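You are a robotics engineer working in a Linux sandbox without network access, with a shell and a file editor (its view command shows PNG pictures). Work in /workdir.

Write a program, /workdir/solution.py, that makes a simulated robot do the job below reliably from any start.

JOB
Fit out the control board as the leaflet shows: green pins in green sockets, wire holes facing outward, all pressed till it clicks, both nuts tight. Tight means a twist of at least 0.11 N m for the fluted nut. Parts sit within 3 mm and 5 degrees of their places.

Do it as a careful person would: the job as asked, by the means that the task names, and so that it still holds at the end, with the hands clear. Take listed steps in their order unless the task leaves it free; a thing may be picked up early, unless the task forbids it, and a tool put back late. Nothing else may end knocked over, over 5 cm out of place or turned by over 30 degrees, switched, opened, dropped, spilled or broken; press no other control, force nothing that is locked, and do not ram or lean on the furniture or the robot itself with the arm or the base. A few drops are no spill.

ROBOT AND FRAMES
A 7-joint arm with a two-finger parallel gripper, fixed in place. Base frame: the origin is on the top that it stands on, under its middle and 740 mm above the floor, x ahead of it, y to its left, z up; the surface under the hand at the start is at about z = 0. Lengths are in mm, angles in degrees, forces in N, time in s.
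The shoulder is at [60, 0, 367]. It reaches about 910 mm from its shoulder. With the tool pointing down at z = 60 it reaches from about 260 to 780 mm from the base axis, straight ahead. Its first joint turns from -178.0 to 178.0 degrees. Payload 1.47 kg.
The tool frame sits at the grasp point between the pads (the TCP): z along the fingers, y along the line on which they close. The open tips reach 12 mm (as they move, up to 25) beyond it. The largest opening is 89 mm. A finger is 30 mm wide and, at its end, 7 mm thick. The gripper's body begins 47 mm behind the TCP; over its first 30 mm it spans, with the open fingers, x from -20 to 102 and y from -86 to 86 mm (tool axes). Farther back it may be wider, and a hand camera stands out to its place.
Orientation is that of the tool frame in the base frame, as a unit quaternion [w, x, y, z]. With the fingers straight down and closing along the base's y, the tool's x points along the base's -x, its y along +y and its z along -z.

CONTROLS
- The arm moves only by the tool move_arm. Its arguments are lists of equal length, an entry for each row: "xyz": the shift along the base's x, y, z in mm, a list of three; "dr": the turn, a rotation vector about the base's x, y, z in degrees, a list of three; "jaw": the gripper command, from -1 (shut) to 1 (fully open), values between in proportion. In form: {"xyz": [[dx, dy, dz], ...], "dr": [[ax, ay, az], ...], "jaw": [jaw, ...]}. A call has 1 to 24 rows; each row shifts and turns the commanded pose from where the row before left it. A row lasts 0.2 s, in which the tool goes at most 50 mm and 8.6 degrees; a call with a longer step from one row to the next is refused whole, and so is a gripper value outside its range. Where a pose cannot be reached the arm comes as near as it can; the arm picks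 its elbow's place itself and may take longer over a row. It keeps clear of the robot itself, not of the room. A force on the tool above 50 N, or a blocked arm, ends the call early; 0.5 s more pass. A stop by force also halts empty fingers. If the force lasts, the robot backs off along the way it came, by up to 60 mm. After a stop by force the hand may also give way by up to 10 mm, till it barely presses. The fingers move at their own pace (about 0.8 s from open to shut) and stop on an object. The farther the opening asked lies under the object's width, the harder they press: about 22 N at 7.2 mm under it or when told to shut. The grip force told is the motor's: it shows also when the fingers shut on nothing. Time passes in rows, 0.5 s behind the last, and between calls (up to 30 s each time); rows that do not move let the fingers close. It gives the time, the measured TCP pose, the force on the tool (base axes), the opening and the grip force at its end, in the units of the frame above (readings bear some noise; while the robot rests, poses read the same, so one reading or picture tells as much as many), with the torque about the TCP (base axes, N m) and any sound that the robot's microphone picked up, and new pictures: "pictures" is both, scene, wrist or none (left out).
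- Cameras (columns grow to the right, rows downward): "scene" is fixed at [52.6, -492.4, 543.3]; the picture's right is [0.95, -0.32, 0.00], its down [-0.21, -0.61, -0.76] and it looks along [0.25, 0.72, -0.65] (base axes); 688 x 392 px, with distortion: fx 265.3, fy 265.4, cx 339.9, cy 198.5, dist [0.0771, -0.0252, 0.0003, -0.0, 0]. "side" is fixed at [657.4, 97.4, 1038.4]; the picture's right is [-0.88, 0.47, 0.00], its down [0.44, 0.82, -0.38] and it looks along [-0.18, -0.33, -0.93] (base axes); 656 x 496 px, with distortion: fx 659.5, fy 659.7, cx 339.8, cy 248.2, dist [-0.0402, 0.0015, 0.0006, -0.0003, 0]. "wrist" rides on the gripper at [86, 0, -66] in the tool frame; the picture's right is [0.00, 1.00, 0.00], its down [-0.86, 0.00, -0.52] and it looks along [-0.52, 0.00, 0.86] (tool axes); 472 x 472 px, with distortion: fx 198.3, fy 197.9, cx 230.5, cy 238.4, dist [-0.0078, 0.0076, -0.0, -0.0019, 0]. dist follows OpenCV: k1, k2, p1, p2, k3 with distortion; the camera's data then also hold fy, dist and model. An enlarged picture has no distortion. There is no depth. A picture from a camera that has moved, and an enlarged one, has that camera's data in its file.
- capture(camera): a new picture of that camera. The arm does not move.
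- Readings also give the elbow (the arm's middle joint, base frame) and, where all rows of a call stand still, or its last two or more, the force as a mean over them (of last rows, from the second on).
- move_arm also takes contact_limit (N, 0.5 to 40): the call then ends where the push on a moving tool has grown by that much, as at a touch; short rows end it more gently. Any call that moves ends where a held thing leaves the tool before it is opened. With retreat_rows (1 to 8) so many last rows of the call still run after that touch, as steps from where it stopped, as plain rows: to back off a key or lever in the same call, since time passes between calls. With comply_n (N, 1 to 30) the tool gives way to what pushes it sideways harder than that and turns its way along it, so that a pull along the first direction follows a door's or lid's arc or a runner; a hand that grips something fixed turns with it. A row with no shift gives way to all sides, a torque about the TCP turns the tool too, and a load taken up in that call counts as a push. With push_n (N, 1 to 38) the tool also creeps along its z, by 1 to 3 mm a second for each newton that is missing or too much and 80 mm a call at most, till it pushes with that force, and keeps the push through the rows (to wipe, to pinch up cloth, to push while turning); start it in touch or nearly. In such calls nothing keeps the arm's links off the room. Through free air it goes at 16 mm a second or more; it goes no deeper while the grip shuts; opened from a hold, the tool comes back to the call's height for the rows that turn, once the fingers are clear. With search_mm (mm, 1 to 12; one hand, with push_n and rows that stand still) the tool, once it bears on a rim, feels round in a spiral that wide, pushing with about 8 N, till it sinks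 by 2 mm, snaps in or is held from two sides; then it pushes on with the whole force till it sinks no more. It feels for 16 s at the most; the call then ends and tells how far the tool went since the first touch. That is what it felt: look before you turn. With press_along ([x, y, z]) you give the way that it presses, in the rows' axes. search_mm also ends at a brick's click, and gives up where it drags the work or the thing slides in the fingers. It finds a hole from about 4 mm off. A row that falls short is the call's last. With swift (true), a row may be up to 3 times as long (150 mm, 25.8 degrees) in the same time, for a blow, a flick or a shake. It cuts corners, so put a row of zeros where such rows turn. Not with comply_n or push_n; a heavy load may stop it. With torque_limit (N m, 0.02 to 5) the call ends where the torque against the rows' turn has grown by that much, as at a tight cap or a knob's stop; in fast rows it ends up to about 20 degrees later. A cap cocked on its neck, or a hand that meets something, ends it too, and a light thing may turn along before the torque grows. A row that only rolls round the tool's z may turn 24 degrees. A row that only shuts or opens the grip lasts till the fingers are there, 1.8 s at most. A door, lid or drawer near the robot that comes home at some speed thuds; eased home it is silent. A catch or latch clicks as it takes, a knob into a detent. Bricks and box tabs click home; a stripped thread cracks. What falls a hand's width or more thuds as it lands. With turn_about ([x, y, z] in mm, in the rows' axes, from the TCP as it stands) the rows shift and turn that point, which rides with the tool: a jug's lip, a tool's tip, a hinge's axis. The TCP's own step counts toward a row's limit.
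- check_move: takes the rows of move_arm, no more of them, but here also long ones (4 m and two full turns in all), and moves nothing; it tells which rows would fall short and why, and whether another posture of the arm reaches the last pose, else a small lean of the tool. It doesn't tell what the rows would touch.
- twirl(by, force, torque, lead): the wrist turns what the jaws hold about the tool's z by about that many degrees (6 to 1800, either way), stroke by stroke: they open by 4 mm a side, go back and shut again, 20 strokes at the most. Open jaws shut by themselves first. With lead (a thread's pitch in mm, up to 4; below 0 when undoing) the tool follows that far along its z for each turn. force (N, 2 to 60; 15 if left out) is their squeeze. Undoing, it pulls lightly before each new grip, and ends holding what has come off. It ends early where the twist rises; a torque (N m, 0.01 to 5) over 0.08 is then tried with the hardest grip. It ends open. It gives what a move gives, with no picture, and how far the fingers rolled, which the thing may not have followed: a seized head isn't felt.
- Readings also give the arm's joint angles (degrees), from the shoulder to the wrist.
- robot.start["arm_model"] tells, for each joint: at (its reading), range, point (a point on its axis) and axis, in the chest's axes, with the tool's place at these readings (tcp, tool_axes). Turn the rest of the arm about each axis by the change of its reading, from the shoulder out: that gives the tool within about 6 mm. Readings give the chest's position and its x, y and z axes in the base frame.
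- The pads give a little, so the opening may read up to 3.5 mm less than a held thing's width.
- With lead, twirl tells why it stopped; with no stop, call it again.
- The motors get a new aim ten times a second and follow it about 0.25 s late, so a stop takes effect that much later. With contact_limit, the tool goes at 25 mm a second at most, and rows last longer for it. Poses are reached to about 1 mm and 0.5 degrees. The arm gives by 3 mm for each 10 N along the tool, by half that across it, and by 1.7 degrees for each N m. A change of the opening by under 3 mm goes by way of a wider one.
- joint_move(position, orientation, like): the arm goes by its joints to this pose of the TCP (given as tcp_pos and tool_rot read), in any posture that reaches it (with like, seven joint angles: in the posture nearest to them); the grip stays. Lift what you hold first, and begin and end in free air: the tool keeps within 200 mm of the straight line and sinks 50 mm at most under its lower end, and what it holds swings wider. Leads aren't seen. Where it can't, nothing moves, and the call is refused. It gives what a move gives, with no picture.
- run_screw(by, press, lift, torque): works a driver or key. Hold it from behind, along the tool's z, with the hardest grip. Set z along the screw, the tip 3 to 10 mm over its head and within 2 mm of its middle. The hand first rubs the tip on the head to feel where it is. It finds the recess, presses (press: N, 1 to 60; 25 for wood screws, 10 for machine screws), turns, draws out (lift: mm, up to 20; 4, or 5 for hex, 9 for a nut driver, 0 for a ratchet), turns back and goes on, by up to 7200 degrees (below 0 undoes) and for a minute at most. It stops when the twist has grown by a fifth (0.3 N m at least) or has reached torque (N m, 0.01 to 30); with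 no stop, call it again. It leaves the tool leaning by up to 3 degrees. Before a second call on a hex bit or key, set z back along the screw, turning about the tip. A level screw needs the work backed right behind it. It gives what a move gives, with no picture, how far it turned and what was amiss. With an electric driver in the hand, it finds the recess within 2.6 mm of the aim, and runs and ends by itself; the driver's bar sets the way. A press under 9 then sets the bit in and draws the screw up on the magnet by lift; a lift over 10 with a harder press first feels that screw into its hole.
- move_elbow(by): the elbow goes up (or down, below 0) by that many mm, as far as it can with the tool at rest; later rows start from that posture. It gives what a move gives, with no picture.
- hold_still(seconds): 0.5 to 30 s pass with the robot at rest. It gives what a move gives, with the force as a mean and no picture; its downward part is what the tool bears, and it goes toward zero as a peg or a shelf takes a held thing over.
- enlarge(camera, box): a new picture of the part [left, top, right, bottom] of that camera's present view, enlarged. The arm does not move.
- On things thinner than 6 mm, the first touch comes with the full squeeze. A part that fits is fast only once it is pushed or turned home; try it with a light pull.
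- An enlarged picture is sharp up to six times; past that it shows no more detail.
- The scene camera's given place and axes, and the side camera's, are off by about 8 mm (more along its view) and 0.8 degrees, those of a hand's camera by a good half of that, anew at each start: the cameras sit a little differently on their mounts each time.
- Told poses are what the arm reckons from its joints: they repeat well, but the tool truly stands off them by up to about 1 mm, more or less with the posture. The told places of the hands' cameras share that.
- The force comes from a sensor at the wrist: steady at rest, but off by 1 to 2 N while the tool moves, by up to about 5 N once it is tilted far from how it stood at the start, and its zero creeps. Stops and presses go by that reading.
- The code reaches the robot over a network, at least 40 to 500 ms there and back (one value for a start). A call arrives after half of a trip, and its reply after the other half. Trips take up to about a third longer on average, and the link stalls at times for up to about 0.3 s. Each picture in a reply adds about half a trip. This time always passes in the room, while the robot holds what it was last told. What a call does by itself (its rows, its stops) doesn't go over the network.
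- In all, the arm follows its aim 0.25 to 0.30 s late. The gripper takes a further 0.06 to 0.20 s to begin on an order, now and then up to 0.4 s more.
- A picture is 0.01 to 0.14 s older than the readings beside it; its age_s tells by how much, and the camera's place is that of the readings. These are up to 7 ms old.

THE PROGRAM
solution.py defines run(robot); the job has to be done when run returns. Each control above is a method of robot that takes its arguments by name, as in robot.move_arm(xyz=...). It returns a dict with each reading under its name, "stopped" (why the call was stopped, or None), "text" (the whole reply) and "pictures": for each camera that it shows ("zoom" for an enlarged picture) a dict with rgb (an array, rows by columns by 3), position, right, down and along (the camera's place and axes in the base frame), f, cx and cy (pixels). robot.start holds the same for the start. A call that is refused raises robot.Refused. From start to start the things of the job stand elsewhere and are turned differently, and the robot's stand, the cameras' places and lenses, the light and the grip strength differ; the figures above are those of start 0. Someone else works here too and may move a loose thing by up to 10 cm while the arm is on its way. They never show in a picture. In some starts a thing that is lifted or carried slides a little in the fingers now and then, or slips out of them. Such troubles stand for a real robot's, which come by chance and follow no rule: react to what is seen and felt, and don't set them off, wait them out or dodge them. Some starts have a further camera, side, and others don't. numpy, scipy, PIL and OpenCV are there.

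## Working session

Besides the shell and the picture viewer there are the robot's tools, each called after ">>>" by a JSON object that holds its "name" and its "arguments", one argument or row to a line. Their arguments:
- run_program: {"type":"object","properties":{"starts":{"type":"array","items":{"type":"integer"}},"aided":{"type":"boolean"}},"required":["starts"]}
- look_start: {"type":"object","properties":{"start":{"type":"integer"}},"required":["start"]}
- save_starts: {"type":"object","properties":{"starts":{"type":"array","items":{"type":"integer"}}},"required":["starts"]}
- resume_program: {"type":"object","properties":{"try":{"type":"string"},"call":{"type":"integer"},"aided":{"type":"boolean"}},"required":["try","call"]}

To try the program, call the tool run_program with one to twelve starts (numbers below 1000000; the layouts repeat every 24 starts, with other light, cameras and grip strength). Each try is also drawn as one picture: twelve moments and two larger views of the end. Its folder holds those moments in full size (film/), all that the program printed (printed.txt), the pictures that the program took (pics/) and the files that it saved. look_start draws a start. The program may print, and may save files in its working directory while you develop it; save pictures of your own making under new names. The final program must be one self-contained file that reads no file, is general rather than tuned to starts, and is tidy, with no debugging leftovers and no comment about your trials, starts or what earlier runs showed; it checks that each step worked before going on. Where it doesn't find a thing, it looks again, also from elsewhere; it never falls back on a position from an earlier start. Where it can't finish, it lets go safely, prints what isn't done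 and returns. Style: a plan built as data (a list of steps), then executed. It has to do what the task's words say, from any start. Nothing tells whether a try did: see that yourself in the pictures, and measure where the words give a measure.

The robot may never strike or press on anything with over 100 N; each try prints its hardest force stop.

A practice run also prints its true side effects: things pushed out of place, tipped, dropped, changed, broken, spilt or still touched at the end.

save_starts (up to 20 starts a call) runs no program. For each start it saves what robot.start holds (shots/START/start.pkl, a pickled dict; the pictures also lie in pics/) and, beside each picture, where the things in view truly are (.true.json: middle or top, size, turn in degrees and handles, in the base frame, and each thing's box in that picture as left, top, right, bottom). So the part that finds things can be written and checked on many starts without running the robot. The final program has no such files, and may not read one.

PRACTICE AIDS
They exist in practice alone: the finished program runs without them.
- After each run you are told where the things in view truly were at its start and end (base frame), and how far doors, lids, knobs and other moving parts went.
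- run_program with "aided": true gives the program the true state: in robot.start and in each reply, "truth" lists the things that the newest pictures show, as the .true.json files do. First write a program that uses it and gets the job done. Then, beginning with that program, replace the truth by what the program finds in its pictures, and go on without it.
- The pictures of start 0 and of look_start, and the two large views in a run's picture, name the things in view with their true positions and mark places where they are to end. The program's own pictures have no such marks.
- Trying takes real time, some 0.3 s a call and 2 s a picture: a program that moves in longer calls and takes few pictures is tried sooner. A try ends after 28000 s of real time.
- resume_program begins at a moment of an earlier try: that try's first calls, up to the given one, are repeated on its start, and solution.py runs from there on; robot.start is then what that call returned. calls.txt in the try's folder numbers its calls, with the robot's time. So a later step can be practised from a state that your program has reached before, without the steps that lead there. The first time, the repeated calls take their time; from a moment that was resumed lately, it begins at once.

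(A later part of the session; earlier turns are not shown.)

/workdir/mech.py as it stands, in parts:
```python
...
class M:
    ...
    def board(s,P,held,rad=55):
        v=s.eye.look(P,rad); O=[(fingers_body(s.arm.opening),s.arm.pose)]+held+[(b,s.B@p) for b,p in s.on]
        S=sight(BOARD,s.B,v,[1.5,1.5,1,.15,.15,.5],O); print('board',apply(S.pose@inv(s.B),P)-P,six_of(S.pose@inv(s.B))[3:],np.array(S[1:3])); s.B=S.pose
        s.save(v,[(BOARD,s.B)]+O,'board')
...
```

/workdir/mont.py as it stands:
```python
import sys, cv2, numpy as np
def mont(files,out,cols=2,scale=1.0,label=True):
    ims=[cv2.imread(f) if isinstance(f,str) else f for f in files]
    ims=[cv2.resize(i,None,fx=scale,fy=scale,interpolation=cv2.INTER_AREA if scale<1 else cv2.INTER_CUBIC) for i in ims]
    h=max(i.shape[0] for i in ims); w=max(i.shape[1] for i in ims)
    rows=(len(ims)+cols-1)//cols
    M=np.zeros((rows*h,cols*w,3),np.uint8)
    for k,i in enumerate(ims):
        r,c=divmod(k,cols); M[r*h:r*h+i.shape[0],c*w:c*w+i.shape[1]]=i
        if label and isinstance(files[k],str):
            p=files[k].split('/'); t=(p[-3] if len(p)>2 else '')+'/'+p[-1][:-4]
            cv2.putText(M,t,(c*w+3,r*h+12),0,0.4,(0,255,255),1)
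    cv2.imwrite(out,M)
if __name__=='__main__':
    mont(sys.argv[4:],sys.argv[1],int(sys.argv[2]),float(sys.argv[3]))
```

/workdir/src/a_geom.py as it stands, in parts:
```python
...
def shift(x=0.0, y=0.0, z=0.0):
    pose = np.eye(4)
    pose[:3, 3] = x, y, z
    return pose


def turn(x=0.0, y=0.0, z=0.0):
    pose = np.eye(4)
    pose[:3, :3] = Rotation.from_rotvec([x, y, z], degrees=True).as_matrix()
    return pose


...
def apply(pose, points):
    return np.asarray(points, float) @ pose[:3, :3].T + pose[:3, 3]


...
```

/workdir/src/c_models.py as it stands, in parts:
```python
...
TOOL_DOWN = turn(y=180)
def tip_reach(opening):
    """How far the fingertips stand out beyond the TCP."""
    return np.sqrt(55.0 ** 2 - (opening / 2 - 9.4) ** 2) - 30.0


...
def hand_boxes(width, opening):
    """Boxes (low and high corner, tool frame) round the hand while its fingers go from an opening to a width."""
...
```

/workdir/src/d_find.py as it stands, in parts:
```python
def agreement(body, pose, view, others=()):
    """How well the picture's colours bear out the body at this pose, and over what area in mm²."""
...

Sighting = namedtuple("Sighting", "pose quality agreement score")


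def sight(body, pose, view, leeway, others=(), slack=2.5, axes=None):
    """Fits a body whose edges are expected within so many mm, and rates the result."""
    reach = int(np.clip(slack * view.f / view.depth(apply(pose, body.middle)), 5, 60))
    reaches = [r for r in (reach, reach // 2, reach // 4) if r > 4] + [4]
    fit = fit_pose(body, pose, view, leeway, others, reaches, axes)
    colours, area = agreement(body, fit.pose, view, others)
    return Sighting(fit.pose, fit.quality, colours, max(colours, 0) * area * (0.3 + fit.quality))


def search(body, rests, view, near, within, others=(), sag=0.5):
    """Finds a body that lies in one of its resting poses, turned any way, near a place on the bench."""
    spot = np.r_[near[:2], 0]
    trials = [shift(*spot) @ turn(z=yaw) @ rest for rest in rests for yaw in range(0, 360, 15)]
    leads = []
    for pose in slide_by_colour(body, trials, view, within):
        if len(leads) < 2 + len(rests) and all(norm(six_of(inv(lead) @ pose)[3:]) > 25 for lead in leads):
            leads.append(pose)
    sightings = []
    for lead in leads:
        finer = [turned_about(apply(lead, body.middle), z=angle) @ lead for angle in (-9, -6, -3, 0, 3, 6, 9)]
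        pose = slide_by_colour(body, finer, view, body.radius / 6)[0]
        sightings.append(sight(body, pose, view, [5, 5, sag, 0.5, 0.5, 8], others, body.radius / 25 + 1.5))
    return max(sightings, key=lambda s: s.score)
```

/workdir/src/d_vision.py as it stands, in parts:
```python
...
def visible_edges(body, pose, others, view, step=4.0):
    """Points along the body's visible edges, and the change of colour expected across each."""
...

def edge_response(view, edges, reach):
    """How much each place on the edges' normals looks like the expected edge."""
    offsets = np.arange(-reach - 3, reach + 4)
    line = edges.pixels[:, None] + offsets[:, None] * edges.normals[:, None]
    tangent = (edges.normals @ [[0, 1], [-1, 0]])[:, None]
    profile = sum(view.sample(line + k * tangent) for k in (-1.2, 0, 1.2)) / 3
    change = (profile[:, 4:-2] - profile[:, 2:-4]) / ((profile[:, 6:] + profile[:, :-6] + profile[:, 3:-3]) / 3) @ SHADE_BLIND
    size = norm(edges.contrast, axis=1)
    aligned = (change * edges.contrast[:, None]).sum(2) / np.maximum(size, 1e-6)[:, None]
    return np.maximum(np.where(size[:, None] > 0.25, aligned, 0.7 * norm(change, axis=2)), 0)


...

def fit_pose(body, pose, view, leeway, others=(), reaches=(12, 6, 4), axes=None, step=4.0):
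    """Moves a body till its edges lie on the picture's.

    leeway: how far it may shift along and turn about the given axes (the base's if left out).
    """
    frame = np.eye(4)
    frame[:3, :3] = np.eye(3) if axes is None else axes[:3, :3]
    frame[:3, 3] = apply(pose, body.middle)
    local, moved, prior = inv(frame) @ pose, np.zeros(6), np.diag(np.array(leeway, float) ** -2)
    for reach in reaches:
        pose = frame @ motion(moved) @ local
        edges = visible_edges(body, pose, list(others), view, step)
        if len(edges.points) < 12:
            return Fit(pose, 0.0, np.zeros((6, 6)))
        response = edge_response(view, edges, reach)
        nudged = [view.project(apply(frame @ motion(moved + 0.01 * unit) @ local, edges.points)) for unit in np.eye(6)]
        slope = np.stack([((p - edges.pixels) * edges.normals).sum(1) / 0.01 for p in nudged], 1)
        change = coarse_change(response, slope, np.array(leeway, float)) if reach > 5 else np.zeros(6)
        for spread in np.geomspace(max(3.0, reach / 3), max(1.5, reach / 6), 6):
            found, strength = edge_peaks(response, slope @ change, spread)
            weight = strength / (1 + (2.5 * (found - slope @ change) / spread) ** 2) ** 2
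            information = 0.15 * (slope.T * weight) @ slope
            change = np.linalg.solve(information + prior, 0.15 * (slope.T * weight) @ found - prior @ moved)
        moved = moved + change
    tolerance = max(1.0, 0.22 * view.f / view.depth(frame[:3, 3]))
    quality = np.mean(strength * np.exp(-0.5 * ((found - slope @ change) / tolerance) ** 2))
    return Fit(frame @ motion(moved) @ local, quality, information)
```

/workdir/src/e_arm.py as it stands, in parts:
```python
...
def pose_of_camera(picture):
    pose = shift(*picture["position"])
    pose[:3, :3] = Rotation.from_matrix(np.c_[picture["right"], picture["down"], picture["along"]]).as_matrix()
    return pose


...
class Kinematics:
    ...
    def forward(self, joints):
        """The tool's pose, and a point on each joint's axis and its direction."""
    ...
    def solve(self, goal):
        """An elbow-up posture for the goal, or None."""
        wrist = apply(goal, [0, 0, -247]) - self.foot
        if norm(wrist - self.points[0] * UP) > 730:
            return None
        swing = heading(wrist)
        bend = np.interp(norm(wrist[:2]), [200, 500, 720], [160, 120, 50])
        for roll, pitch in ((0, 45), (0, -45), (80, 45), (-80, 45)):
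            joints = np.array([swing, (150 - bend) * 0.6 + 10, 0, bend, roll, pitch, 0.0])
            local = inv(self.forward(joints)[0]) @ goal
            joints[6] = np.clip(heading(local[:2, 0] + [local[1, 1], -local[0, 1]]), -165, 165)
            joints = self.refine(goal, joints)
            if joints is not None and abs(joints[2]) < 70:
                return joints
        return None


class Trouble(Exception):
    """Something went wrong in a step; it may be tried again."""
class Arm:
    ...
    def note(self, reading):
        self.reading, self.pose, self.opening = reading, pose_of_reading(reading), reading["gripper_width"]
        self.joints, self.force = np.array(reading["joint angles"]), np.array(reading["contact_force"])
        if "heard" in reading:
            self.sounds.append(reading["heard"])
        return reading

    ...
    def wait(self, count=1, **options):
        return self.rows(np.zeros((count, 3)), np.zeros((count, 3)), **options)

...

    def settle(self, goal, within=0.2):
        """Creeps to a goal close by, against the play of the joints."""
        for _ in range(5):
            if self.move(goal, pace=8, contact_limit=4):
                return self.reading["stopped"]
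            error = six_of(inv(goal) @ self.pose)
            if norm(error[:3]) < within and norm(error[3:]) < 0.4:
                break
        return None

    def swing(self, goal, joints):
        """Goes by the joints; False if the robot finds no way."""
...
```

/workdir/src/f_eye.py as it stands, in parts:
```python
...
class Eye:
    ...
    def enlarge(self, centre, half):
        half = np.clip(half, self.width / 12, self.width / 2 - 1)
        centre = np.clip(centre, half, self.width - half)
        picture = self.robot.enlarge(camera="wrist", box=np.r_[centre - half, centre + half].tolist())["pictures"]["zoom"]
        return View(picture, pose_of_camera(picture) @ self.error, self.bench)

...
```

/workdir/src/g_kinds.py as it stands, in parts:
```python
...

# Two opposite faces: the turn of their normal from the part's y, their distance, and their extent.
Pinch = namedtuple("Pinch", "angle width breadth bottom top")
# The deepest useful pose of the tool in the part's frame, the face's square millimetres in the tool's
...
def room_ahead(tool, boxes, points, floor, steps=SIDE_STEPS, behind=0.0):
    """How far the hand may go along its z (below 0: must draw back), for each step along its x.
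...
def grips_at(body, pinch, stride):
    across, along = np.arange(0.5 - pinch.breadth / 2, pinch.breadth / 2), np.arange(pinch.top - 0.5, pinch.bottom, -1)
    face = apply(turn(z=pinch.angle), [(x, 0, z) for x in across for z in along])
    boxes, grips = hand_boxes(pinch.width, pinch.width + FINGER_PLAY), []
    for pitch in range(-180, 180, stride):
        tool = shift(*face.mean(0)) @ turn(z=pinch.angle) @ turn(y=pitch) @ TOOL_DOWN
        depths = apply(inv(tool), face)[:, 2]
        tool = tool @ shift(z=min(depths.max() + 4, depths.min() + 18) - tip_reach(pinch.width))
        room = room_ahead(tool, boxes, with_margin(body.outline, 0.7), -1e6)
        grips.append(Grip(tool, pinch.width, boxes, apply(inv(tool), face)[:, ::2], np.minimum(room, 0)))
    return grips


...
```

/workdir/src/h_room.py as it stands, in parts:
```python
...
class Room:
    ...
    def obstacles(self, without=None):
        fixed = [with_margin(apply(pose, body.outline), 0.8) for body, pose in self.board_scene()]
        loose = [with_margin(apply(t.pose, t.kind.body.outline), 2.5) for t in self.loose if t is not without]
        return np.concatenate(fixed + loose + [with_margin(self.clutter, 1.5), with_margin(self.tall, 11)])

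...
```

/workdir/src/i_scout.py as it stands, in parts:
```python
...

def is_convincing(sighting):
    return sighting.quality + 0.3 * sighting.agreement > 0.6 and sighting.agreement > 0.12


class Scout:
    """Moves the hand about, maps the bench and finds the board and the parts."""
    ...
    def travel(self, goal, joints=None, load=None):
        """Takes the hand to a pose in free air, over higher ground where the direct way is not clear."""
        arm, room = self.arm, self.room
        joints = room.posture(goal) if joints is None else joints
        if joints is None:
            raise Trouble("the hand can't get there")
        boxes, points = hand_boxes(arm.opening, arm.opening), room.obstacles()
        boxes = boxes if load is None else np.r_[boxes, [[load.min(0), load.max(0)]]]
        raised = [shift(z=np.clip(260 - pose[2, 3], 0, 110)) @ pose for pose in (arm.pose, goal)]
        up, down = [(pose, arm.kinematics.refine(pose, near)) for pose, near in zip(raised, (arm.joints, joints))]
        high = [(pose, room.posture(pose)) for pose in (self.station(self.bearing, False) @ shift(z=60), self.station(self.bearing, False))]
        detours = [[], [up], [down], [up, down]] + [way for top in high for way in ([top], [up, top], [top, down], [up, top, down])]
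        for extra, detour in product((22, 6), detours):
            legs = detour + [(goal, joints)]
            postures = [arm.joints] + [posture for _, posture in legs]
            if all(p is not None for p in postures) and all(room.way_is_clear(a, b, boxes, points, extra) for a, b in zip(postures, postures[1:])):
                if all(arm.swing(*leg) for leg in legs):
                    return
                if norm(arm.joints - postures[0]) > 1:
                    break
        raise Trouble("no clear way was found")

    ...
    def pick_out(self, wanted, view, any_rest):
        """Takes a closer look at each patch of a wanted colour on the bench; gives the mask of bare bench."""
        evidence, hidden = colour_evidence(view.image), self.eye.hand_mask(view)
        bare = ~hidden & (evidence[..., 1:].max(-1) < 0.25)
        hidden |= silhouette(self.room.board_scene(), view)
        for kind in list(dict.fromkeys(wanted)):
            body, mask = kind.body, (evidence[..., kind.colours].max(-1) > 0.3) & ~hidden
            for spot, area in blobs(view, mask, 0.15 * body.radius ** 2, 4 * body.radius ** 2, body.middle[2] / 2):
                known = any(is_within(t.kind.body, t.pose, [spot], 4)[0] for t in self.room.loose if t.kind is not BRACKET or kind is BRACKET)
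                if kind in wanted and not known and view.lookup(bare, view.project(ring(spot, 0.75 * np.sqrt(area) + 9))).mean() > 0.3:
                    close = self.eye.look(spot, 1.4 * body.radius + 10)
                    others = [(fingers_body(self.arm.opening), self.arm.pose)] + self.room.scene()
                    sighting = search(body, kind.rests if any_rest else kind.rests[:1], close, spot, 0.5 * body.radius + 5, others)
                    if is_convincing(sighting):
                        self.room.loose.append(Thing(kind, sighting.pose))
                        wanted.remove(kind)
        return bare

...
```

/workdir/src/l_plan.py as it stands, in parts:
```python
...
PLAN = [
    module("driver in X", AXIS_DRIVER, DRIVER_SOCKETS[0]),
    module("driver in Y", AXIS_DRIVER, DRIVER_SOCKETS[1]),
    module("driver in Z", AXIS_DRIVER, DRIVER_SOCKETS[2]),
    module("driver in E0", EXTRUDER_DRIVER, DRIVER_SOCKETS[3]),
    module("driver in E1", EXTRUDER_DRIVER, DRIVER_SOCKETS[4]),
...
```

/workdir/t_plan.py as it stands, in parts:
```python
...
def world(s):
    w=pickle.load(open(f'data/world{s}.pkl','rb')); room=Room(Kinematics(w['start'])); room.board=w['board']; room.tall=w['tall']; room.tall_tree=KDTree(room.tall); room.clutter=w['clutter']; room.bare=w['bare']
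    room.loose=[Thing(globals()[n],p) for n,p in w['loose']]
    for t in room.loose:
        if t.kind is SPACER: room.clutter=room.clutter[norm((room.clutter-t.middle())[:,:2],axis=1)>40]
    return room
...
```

```bash
cd /workdir && cat build.py shim.py t_steps.py t_plan.py lg.py t_world.py; cat steps.txt
```

```text
import glob,sys
code=''.join(open(f).read() for f in sorted(glob.glob('/workdir/src/*.py'))).rstrip()+'\n'
for extra in sys.argv[1:]: code+='\n\n'+open(f'/workdir/{extra}').read()
open('/workdir/solution.py','w').write(code)
# ---- dev shim
import pickle as _pk, time as _tm, os as _os, traceback as _tb
np.set_printoptions(suppress=True,linewidth=200,precision=2)
_log=open('log.txt','w'); _n=[0]; _S={'calls':0}
def log(*a): print(f"[{_S['calls']}]",*a,file=_log,flush=True)
def _overlay(view,scene,name):
    rgb=np.clip((view.image-0.05)*view.bench,0,255); im=(255*(rgb[:,:,::-1]/255.)**0.75).astype(np.uint8).copy()
    b,p=scene[0]; e=visible_edges(b,p,list(scene[1:]),view,step=4)
    for u in e.pixels: cv2.circle(im,tuple(np.round(u).astype(int).tolist()),0,(0,255,255),-1)
    cv2.imwrite(f'v{_S["calls"]:04d}_{name}.jpg',im)
def _name(body):
    for k,v in globals().items():
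        if isinstance(v,Kind) and v.body is body: return k
    return 'BOARD' if body is BOARD else 'FINGERS'
_sight=sight; _search=search
def sight(body,pose,view,leeway,others=(),*a,**k):
    s=_sight(body,pose,view,leeway,others,*a,**k)
    if not _S.get('in'):
        log('  sight',_name(body),'d',apply(s.pose,body.middle)-apply(pose,body.middle),six_of(s.pose@inv(pose))[3:],'q %.2f a %.2f'%s[1:3]); _overlay(view,[(body,s.pose)]+list(others),_name(body))
    return s
def search(body,rests,view,near,within,others=(),*a,**k):
    _S['in']=1; t=_tm.time(); s=_search(body,rests,view,near,within,others,*a,**k); _S['in']=0
    log('  search',_name(body),len(rests),'at',apply(s.pose,body.middle),'yaw %.0f tilt %.0f'%(heading(s.pose[:,0]),angle_between(s.pose[:3,2],UP)),'q %.2f a %.2f'%s[1:3],'%.1fs'%(_tm.time()-t)); _overlay(view,[(body,s.pose)]+list(others),'s_'+_name(body))
    return s
class _Robot:
    def __init__(s,r): s.r=r; s.start=r.start; s.Refused=r.Refused
    def __getattr__(s,n):
        def f(**k):
            _S['calls']+=1
            try: r=getattr(s.r,n)(**k)
            except s.Refused as e: log(n,'REFUSED',str(e)[:200]); raise
            if n!='enlarge':
                o={a:b for a,b in k.items() if a not in('xyz','dr','jaw','position','orientation','like')}
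                extra={a:b for a,b in r.items() if a not in s.start and a not in('truth','mean force') and not a.startswith('joints allow')}
                log(n,len(k.get('xyz',[])) or '',o or '','t',r['time'],r['tcp_pos'],'F',r['contact_force'],'w',r['gripper_width'],r['gripper_force'],'j',np.round(r['joint angles']).astype(int) if n=='joint_move' else '',(r['stopped'] or '')[:60],extra or '',r['text'] if n=='twirl' or 'search_mm' in k else '')
            return r
        return f
def _trace(cls,name,fmt):
    f=getattr(cls,name)
    def g(s,*a,**k):
        t=_tm.time()
        try: r=f(s,*a,**k)
        except Trouble as e: log('!!',name,'TROUBLE',e); raise
        log('--',name,fmt(s,a,r),'%.0fs'%(_tm.time()-t)); return r
    setattr(cls,name,g)
if 'Fitter' in globals():
    _ln=lambda T:'%.0f'%angle_between(T[:3,2],-UP)
    _trace(Fitter,'choose',lambda s,a,r:f"{a[0].name}: at {r[0].middle()} lean {_ln(r[0].pose@r[1].tool)}/{_ln(r[1].goal.pose@r[1].tool)} w {r[1].width} area {r[1].area:.0f} {'STAGE' if r[1].goal.onward else ''}")
    _trace(Hand,'pick_up',lambda s,a,r:f"vs plan {six_of(s.hold.pose@a[1].tool)} bias {apply(s.hold.seen,s.hold.body.middle)-apply(s.hold.pose,s.hold.body.middle)}")
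    _trace(Fitter,'line_up',lambda s,a,r:f"home {r}")
    _trace(Hand,'set_down',lambda s,a,r:"")
    _trace(Fitter,'attempt',lambda s,a,r:"DONE "+a[0].name)
if 'run' in globals():
    _run=run
    def run(robot):
        t=_tm.time()
        try: _run(_Robot(robot))
        finally: print('real %.0f s'%(_tm.time()-t))
def _load(fitter,robot):
    import glob
    for f in glob.glob('/workdir/data/world*.pkl'):
        w=_pk.load(open(f,'rb'))
        if np.allclose(w['start']['tcp_pos'],robot.start['tcp_pos'],atol=.3) and np.allclose(w['start']['joint angles'],robot.start['joint angles'],atol=.3): break
    else: raise SystemExit('no world')
    room=fitter.room; room.board=w['board']; room.tall=w['tall']; room.tall_tree=KDTree(room.tall); room.clutter=w['clutter']; room.bare=w['bare']
    room.loose=[Thing(globals()[n],p) for n,p in w['loose']]
    for t in room.loose:
        if t.kind is SPACER: room.clutter=room.clutter[norm((room.clutter-t.middle())[:,:2],axis=1)>40]
    fitter.eye.error=w['error']; fitter.eye.bench=w['bench']; fitter.scout.bearing=w['bearing']
    fitter.arm.move(shift(z=max(0.0, 380 - fitter.arm.pose[2, 3])) @ fitter.arm.pose)
    T=fitter.scout.station(w['bearing']+30,True); fitter.arm.swing(T,room.posture(T))
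def run(robot):
    robot=_Robot(robot); t=_tm.time(); fitter=Fitter(robot); _load(fitter,robot)
    for k in eval(open('/workdir/steps.txt').read()):
        log('=====',PLAN[k].name); ok=fitter.carry_out(PLAN[k])
        if not ok: print('NOT DONE',PLAN[k].name)
    print('real %.0f'%(_tm.time()-t))
from dev import *
import sys,time,os
ONLY=os.environ.get('ONLY','')
globals().update(load('a_geom','b_colour','b_shape','c_models','d_vision','d_find','e_arm','f_eye','g_kinds','h_room','i_scout','j_hand','k_fit','l_plan'))
def world(s):
    w=pickle.load(open(f'data/world{s}.pkl','rb')); room=Room(Kinematics(w['start'])); room.board=w['board']; room.tall=w['tall']; room.tall_tree=KDTree(room.tall); room.clutter=w['clutter']; room.bare=w['bare']
    room.loose=[Thing(globals()[n],p) for n,p in w['loose']]
    for t in room.loose:
        if t.kind is SPACER: room.clutter=room.clutter[norm((room.clutter-t.middle())[:,:2],axis=1)>40]
    return room
def lean(T): return angle_between(T[:3,2],-UP)
def simulate(room,thing,seat):
    out=''
    for n in range(4):
        t=time.time(); c=None
        for least in (thing.kind.firm,11):
            c=c or Planner(room,thing,seat,(),least).first_carry()
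        if c is None: return out+'NONE(%.0f,%.0f %.0fs)'%(*thing.middle()[:2],time.time()-t)
        out+='%s%.0f/%.0f w%.0f a%.0f%s '%('>' if n else '',lean(thing.pose@c.tool),lean(c.goal.pose@c.tool),c.width,c.area,' %.0fs'%(time.time()-t) if time.time()-t>1.5 else '')
        thing.pose=c.goal.pose
        if c.goal.onward is None: break
    return out
if __name__=='__main__':
  for s in map(int,sys.argv[1:]):
    room=world(s); L=[]
    for st in PLAN:
        kind,seat=st.kind,st.seat
        thing=min([t for t in room.loose if t.kind is kind],key=lambda t:abs(norm(t.middle()-room.kinematics.foot)-500))
        L.append(kind.name[:2].upper()+kind.name.split()[-1][:1]+' '+simulate(room,thing,st.offers) if ONLY in kind.name else ''); room.loose.remove(thing); room.fitted.append((kind,seat))
    print(s,'|'.join(filter(None,L)),flush=True)
import sys,re
L=open(f'runs/{sys.argv[1]}/log.txt').read().split('\n'); a,b=int(sys.argv[2]),int(sys.argv[3]); brief=len(sys.argv)>4
n=0
for l in L:
    m=re.match(r'\[(\d+)\]',l)
    if m: n=int(m[1])
    if a<=n<=b:
        if re.search(r"move_arm (1 |2 \{'contact_limit': 4\}) ?t .* j\s*$",l) and (brief or 'contact' in l): continue
        if brief and re.search(r"(move_arm|joint_move) .* j\s*(\[.*\])?\s*$",l): continue
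        l=re.sub(r"\{'contact_limit': ([\d.]+)\}",r"c\1",l).replace('move_arm','m').replace('joint_move','J').replace(', ',' ')
        print(re.sub(r' +',' ',l)[:int(__import__('os').environ.get('W',170))])
from dev import *
import sys
globals().update(load('a_geom','b_colour','b_shape','c_models','d_vision','d_find','e_arm','f_eye','g_kinds'))
ims=[]
for f in sys.argv[1:]:
    w=pickle.load(open(f,'rb')); im=np.zeros((520,520,3),np.uint8); R=turn(z=-34-w['bearing'])
    def dots(P,c,r):
        P=apply(R,P-[60,0,0])
        for k,p in enumerate(P): cv2.circle(im,(int((p[0]+130)/2),int((330-p[1])/2)),r,c if not callable(c) else c(p),-1)
    dots(w['bare'],(70,70,70),1); T=w['tall']; dots(T[np.argsort(-T[:,2])],lambda p:(0,int(min(255,p[2])),255),2); dots(w['clutter'],(255,120,0),1)
    dots(apply(w['board'],BOARD.outline),(255,255,255),0)
    for n,p in w['loose']: dots(apply(p,globals()[n].body.outline),(0,255,0),0)
    ims.append(im)
mont(ims,'tmp/a.png',min(4,len(ims)),1.5 if len(ims)==1 else 0.75)
[8,9,10,11,12,13,14,15,16]
```

View /workdir/start0/pics/000_side.png

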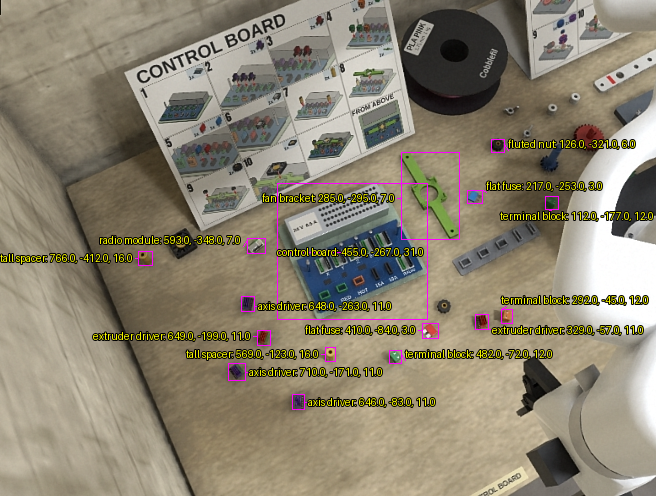

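```bash
cd /workdir && ls runs/ | tail -30; ls runs/015_start1 | head -30; cat dev.py; cat t_survey.py
```

```text
008_start11
009_start0
010_start1
010_start10
010_start11
010_start2
010_start3
010_start4
010_start5
010_start6
010_start7
010_start8
010_start9
011_start0
012_start4
013_start3
014_start0
014_start1
014_start10
014_start11
014_start2
014_start3
014_start4
014_start5
014_start6
014_start7
014_start8
014_start9
015_start1
016_start1
calls.txt
film
film.png
log.txt
pics
printed.txt
solution.py
v0007_BLUE_FUSE.jpg
v0014_BLUE_FUSE.jpg
v0024_BLUE_FUSE.jpg
v0029_BLUE_FUSE.jpg
v0033_BLUE_FUSE.jpg
v0037_BLUE_FUSE.jpg
v0041_RED_FUSE.jpg
v0048_RED_FUSE.jpg
v0058_RED_FUSE.jpg
v0063_RED_FUSE.jpg
v0080_RED_FUSE.jpg
v0086_RED_FUSE.jpg
v0093_RED_FUSE.jpg
v0103_RED_FUSE.jpg
v0112_RED_FUSE.jpg
v0122_RADIO.jpg
v0129_RADIO.jpg
v0134_SPACER.jpg
v0141_SPACER.jpg
v0150_SPACER.jpg
v0155_SPACER.jpg
v0156_BOARD.jpg
v0163_SPACER.jpg
import pickle,numpy as np,cv2
np.set_printoptions(suppress=True,linewidth=160,precision=2)
from mont import mont
def load(*names,g=None):
    g={} if g is None else g
    for n in names: exec(compile(open(f'/workdir/src/{n}.py').read(),n,'exec'),g)
    return g
def told(p):
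    M=np.c_[p['right'],p['down'],p['along']]; u,s,v=np.linalg.svd(M); T=np.eye(4); T[:3,:3]=u@v; T[:3,3]=p['position']; return T
def overlay(g,view,rgb,scene,which=None,S=2,crop=None):
    im=cv2.resize((255*(rgb[:,:,::-1]/255.)**0.75).astype(np.uint8),None,fx=S,fy=S,interpolation=cv2.INTER_CUBIC)
    for k in (range(len(scene)) if which is None else which):
        b,p=scene[k]
        e=g['visible_edges'](b,p,[s for i,s in enumerate(scene) if i!=k],view,step=3)
        for u,c in zip(e.pixels,e.contrast):
            cv2.circle(im,tuple(np.round((u+0.5)*S-0.5).astype(int)),0 if S<2 else 1,(0,255,255) if np.abs(c).sum()>0 else (255,255,0),-1)
    if crop:
        b,p=scene[0]; u=view.project(g['apply'](p,b.points))*S; c=(u.min(0)+u.max(0))/2; h=(u.max(0)-u.min(0)).max()*0.6
        im=cv2.warpAffine(im,np.array([[2*h/crop,0,c[0]-h],[0,2*h/crop,c[1]-h]]),(crop,crop),flags=cv2.INTER_LINEAR|cv2.WARP_INVERSE_MAP)
    return im
def run(robot):
    robot=_Robot(robot); t=_tm.time()
    arm=Arm(robot); eye=Eye(robot,arm); room=Room(arm.kinematics); scout=Scout(arm,eye,room)
    kinds=[AXIS_DRIVER]*3+[EXTRUDER_DRIVER]*2+[GREEN_TERMINAL]*2+[ORANGE_TERMINAL,BLUE_FUSE,RED_FUSE,RADIO,SPACER,SPACER,BRACKET,NUT,NUT,FAN]
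    missing=scout.survey(kinds)
    print('missing',[k.name for k in missing],'err',six_of(eye.error),'board',six_of(room.board),'real',_tm.time()-t)
    _pk.dump(dict(error=eye.error,bench=eye.bench,board=room.board,loose=[(_name(t.kind.body),t.pose) for t in room.loose],tall=room.tall,clutter=room.clutter,bare=room.bare,bearing=scout.bearing,start={k:v for k,v in robot.start.items() if k!='pictures'}),open('world.pkl','wb'))
```

```bash
cd /workdir && grep -n "twirl" runs/015_start1/log.txt | cut -c1-900; cat > tmp/sweep.py <<'E'
import sys; sys.path.insert(0,'/workdir')
from t_plan import *
for s in range(12):
    room=world(s); room.loose=[]; room.fitted=[(st.kind,st.seat) for st in PLAN[:14]]
    P=room.obstacles(); out=[]
    for st in PLAN[14:16]:
        T=room.board@st.seat@shift(z=1+tip_reach(20.7))
        out.append(''.join('.' if room_ahead(T@turn(z=y)@TOOL_DOWN,hand_boxes(20.7,32),P,0,np.zeros(1))[0]>=0 else 'X' for y in range(0,360,10))+' d%.0f r%.0f'%(norm((room.tall[room.tall[:,2]>100]-T[:3,3])[:,:2],axis=1).min(),norm((T[:3,3]-room.kinematics.foot)[:2])))
    print(s,*out)
E
python3 tmp/sweep.py
```

```text
506:[316] twirl  {'by': 900, 'force': 15, 'torque': 0.15, 'lead': 0.8} t 522.0 [578.2, -327.9, 84.1] F [0.1, 0.0, 0.2] w 31.6 0.1 j   {'stops so far': 1, 'fingers rolled': 900.0, 'strokes': 6} time: 522.0
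521:[317] twirl  {'by': 900, 'force': 15, 'torque': 0.15, 'lead': 0.8} t 573.1 [578.1, -327.4, 82.9] F [0.1, 0.1, 0.1] w 31.6 0.1 j   {'stops so far': 1, 'fingers rolled': 900.0, 'strokes': 6} time: 573.1
536:[318] twirl  {'by': 900, 'force': 15, 'torque': 0.15, 'lead': 0.8} t 616.3 [578.5, -327.6, 82.8] F [0.2, 0.1, -0.3] w 31.6 0.1 j  the twist at the wrist rose to the torque asked for {'stops so far': 1, 'fingers rolled': 363.0, 'strokes': 5} time: 616.3
667:[409] twirl  {'by': 900, 'force': 15, 'torque': 0.15, 'lead': 0.8} t 787.6 [418.4, -320.0, 85.0] F [0.3, -0.8, -0.1] w 31.6 0.1 j   {'stops so far': 1, 'fingers rolled': 900.0, 'strokes': 6} time: 787.6
682:[410] twirl  {'by': 900, 'force': 15, 'torque': 0.15, 'lead': 0.8} t 846.9 [418.5, -320.7, 83.4] F [0.7, -0.3, -0.1] w 31.6 0.0 j   {'stops so far': 1, 'fingers rolled': 900.0, 'strokes': 6} time: 846.9
697:[411] twirl  {'by': 900, 'force': 15, 'torque': 0.15, 'lead': 0.8} t 881.4 [418.0, -320.1, 82.8] F [0.7, -0.5, -0.2] w 32.0 0.1 j  the twist at the wrist rose to the torque asked for {'stops so far': 1, 'fingers rolled': 329.0, 'strokes': 4} time: 881.4
0 .................................... d207 r542 .................................... d218 r403
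1 .................................... d166 r612 .................................... d191 r480
2 .................................... d262 r528 .................................... d206 r397
3 .................................... d209 r533 .................................... d208 r399
4 .................................... d206 r533 .................................... d197 r400
5 .................................... d208 r544 .................................... d211 r407
6 .................................... d213 r595 .................................... d217 r460
7 .................................... d189 r524 .................................... d187 r395
8 .................................... d212 r611 .................................... d221 r469
9 .................................... d186 r615 .................................... d170 r486
10 .................................... d181 r531 .................................... d194 r393
11 .................................... d262 r504 .................XXXXX.............. d102 r572
```

```bash
cd /workdir && python3 mont.py tmp/a.png 4 0.6 runs/015_start1/v0007*.jpg runs/015_start1/v0014*.jpg runs/015_start1/v0024*.jpg runs/015_start1/v0029*.jpg runs/015_start1/v0033*.jpg runs/015_start1/v0058*.jpg runs/015_start1/v0063*.jpg runs/015_start1/v0080*.jpg; ls runs/015_start1/pics | head; cat runs/015_start1/printed.txt | head -20
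```

```text
000_scene.json
000_scene.png
000_side.json
000_side.png
000_wrist.json
000_wrist.png
009_zoom.json
009_zoom.png
018_zoom.json
018_zoom.png
fuse in 15A: the blue fuse can't be made out in the fingers
fuse in 15A: the blue fuse can't be made out in the fingers
fuse in 15A: no way was found to take a blue fuse
fuse in 15A: the blue fuse can't be made out in the fingers
NOT DONE fuse in 15A
fuse in 10A: no clear way was found
fuse in 10A: the hand was stopped: stopped in row 11: the arm was blocked (hand on something outside); the commanded pose is now the measured one
fuse in 10A: no way was found to take a red fuse
fuse in 10A: the place is out of reach
NOT DONE fuse in 10A
radio module: no clear way was found
radio module: the place is out of reach
radio module: the radio module is not where it was seen
radio module: the place is out of reach
NOT DONE radio module
real 617
```

View /workdir/tmp/a.png

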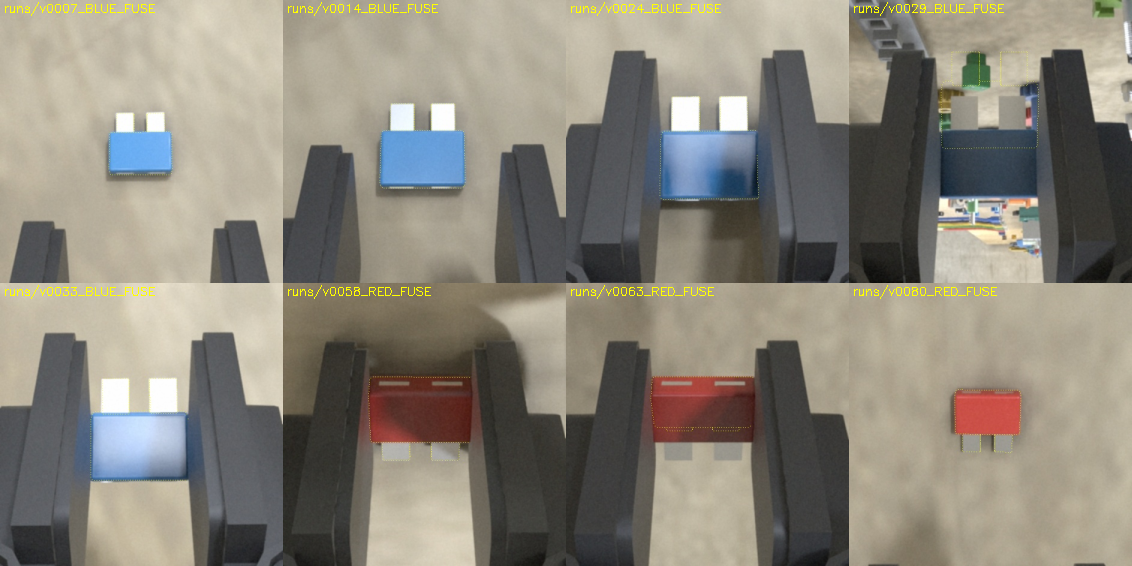

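```bash
cd /workdir && cp -r src tmp/src_v1 && python3 - <<'E'
import re
def sub(f,a,b,n=1):
    s=open(f).read(); assert s.count(a)>=1,(f,a); open(f,'w').write(s.replace(a,b) if n==0 else s.replace(a,b,n))
# ---- vision: polarity-free option
sub('src/d_vision.py','def edge_response(view, edges, reach):\n    """How much each place on the edges\' normals looks like the expected edge."""','def edge_response(view, edges, reach, signed):\n    """How much each place on the edges\' normals looks like the expected edge, or like any if not signed."""')
sub('src/d_vision.py','np.where(size[:, None] > 0.25, aligned,','np.where(signed & (size[:, None] > 0.25), aligned,')
sub('src/d_vision.py','reaches=(12, 6, 4), axes=None, step=4.0):','reaches=(12, 6, 4), axes=None, signed=True):')
sub('src/d_vision.py','edges = visible_edges(body, pose, list(others), view, step)','edges = visible_edges(body, pose, list(others), view)')
sub('src/d_vision.py','response = edge_response(view, edges, reach)','response = edge_response(view, edges, reach, signed)')
sub('src/d_find.py','slack=2.5, axes=None):','slack=2.5, axes=None, signed=True):')
sub('src/d_find.py','others, reaches, axes)','others, reaches, axes, signed)')
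sub('src/d_find.py','''Sighting = namedtuple("Sighting", "pose quality agreement score")
''','''class Sighting(namedtuple("Sighting", "pose quality agreement area")):
    """A fitted pose, with how well the edges and the colours bear it out."""

    def merit(self):
        return self.quality + 0.3 * self.agreement

    def is_convincing(self):
        return self.merit() > 0.6 and self.agreement > 0.12
''')
sub('src/d_find.py','''    colours, area = agreement(body, fit.pose, view, others)
    return Sighting(fit.pose, fit.quality, colours, max(colours, 0) * area * (0.3 + fit.quality))''','''    return Sighting(fit.pose, fit.quality, *agreement(body, fit.pose, view, others))''')
sub('src/d_find.py','return max(sightings, key=lambda s: s.score)','return max(sightings, key=lambda s: max(s.agreement, 0) * s.area * (0.3 + s.quality))')
sub('src/i_scout.py','''def is_convincing(sighting):
    return sighting.quality + 0.3 * sighting.agreement > 0.6 and sighting.agreement > 0.12


''','')
sub('src/i_scout.py','if is_convincing(sighting):','if sighting.is_convincing():')
# ---- arm
sub('src/e_arm.py','if joints is not None and abs(joints[2]) < 70:','if joints is not None and abs(joints[2]) < 70 and joints[5] > -35:')
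s=open('src/e_arm.py').read()
a=s.index('    def settle(self'); 
s=s[:a]+'''    def swing(self, joints, goal, splits=2):
        """Goes by the joints, in shorter legs if the robot finds no way at one go."""
        x, y, z, w = Rotation.from_matrix(goal[:3, :3]).as_quat()
        try:
            self.note(self.robot.joint_move(position=goal[:3, 3].tolist(), orientation=[w, x, y, z], like=joints.tolist()))
        except self.robot.Refused:
            if not splits:
                raise Trouble("the arm found no way") from None
            halfway = (self.joints + joints) / 2
            self.swing(halfway, self.kinematics.forward(halfway)[0], splits - 1)
            self.swing(joints, goal, splits - 1)
        if self.reading["stopped"] or self.wait()["stopped"]:
            raise Trouble(f"the arm was stopped on its way: {self.reading['stopped']}")


'''
open('src/e_arm.py','w').write(s)
sub('src/f_eye.py','''        picture = self.robot.enlarge(camera="wrist", box=np.r_[centre - half, centre + half].tolist())["pictures"]["zoom"]
''','''        reply = self.robot.enlarge(camera="wrist", box=np.r_[centre - half, centre + half].tolist())
        picture = reply["pictures"]["zoom"]
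        self.arm.pose = pose_of_camera(picture) @ inv(self.mount)
''')
sub('src/i_scout.py','''                if all(arm.swing(*leg) for leg in legs):
                    return
                if norm(arm.joints - postures[0]) > 1:
                    break
''','''                for pose, posture in legs:
                    arm.swing(posture, pose)
                return
''')
# ---- pinches
sub('src/g_kinds.py','''# Two opposite faces: the turn of their normal from the part's y, their distance, and their extent.
Pinch = namedtuple("Pinch", "angle width breadth bottom top")''','''# Two opposite faces: the turn of their normal from the part's y, their distance, their extent, and its slope.
Pinch = namedtuple("Pinch", "angle width breadth bottom top slope", defaults=[0])''')
sub('src/g_kinds.py','''    face = apply(turn(z=pinch.angle), [(x, 0, z) for x in across for z in along])
''','''    frame = shift(z=along.mean()) @ turn(z=pinch.angle) @ turn(x=pinch.slope)
    face = apply(frame, [(x, 0, z) for x in across for z in along - along.mean()])
''')
sub('src/g_kinds.py','tool = shift(*face.mean(0)) @ turn(z=pinch.angle) @ turn(y=pitch) @ TOOL_DOWN','tool = frame @ turn(y=pitch) @ TOOL_DOWN')
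E
cat runs/015_start1/pics/009_zoom.json; cat runs/015_start1/calls.txt | sed -n 5,12p | cut -c1-200; grep -n "heard" runs/015_start1/log.txt | cut -c1-250
```

```text
{"position": [421.1, -42.9, 202.2], "right": [0.3568, 0.9342, -0.0018], "down": [0.8846, -0.3385, -0.3209], "along": [-0.3003, 0.1128, -0.9471], "f": 1184.9, "cx": 243.6, "cy": 194.1, "age_s": 0.033}5 11.0 s move_arm
6 12.4 s move_arm
7 12.5 s enlarge
8 15.9 s move_arm
9 16.9 s move_arm
10 17.9 s move_arm
11 18.9 s move_arm
12 20.0 s move_arm
760:[453] move_arm 17 {'contact_limit': 9} t 931.2 [497.8, -323.6, 86.3] F [1.3, -0.3, 0.7] w 40.0 27.2 j  stopped in row 12: the force on the tool changed by as much  {'heard': 'snap', 'stops so far': 1, 'stopped in row 12': "the force on the tool c
```

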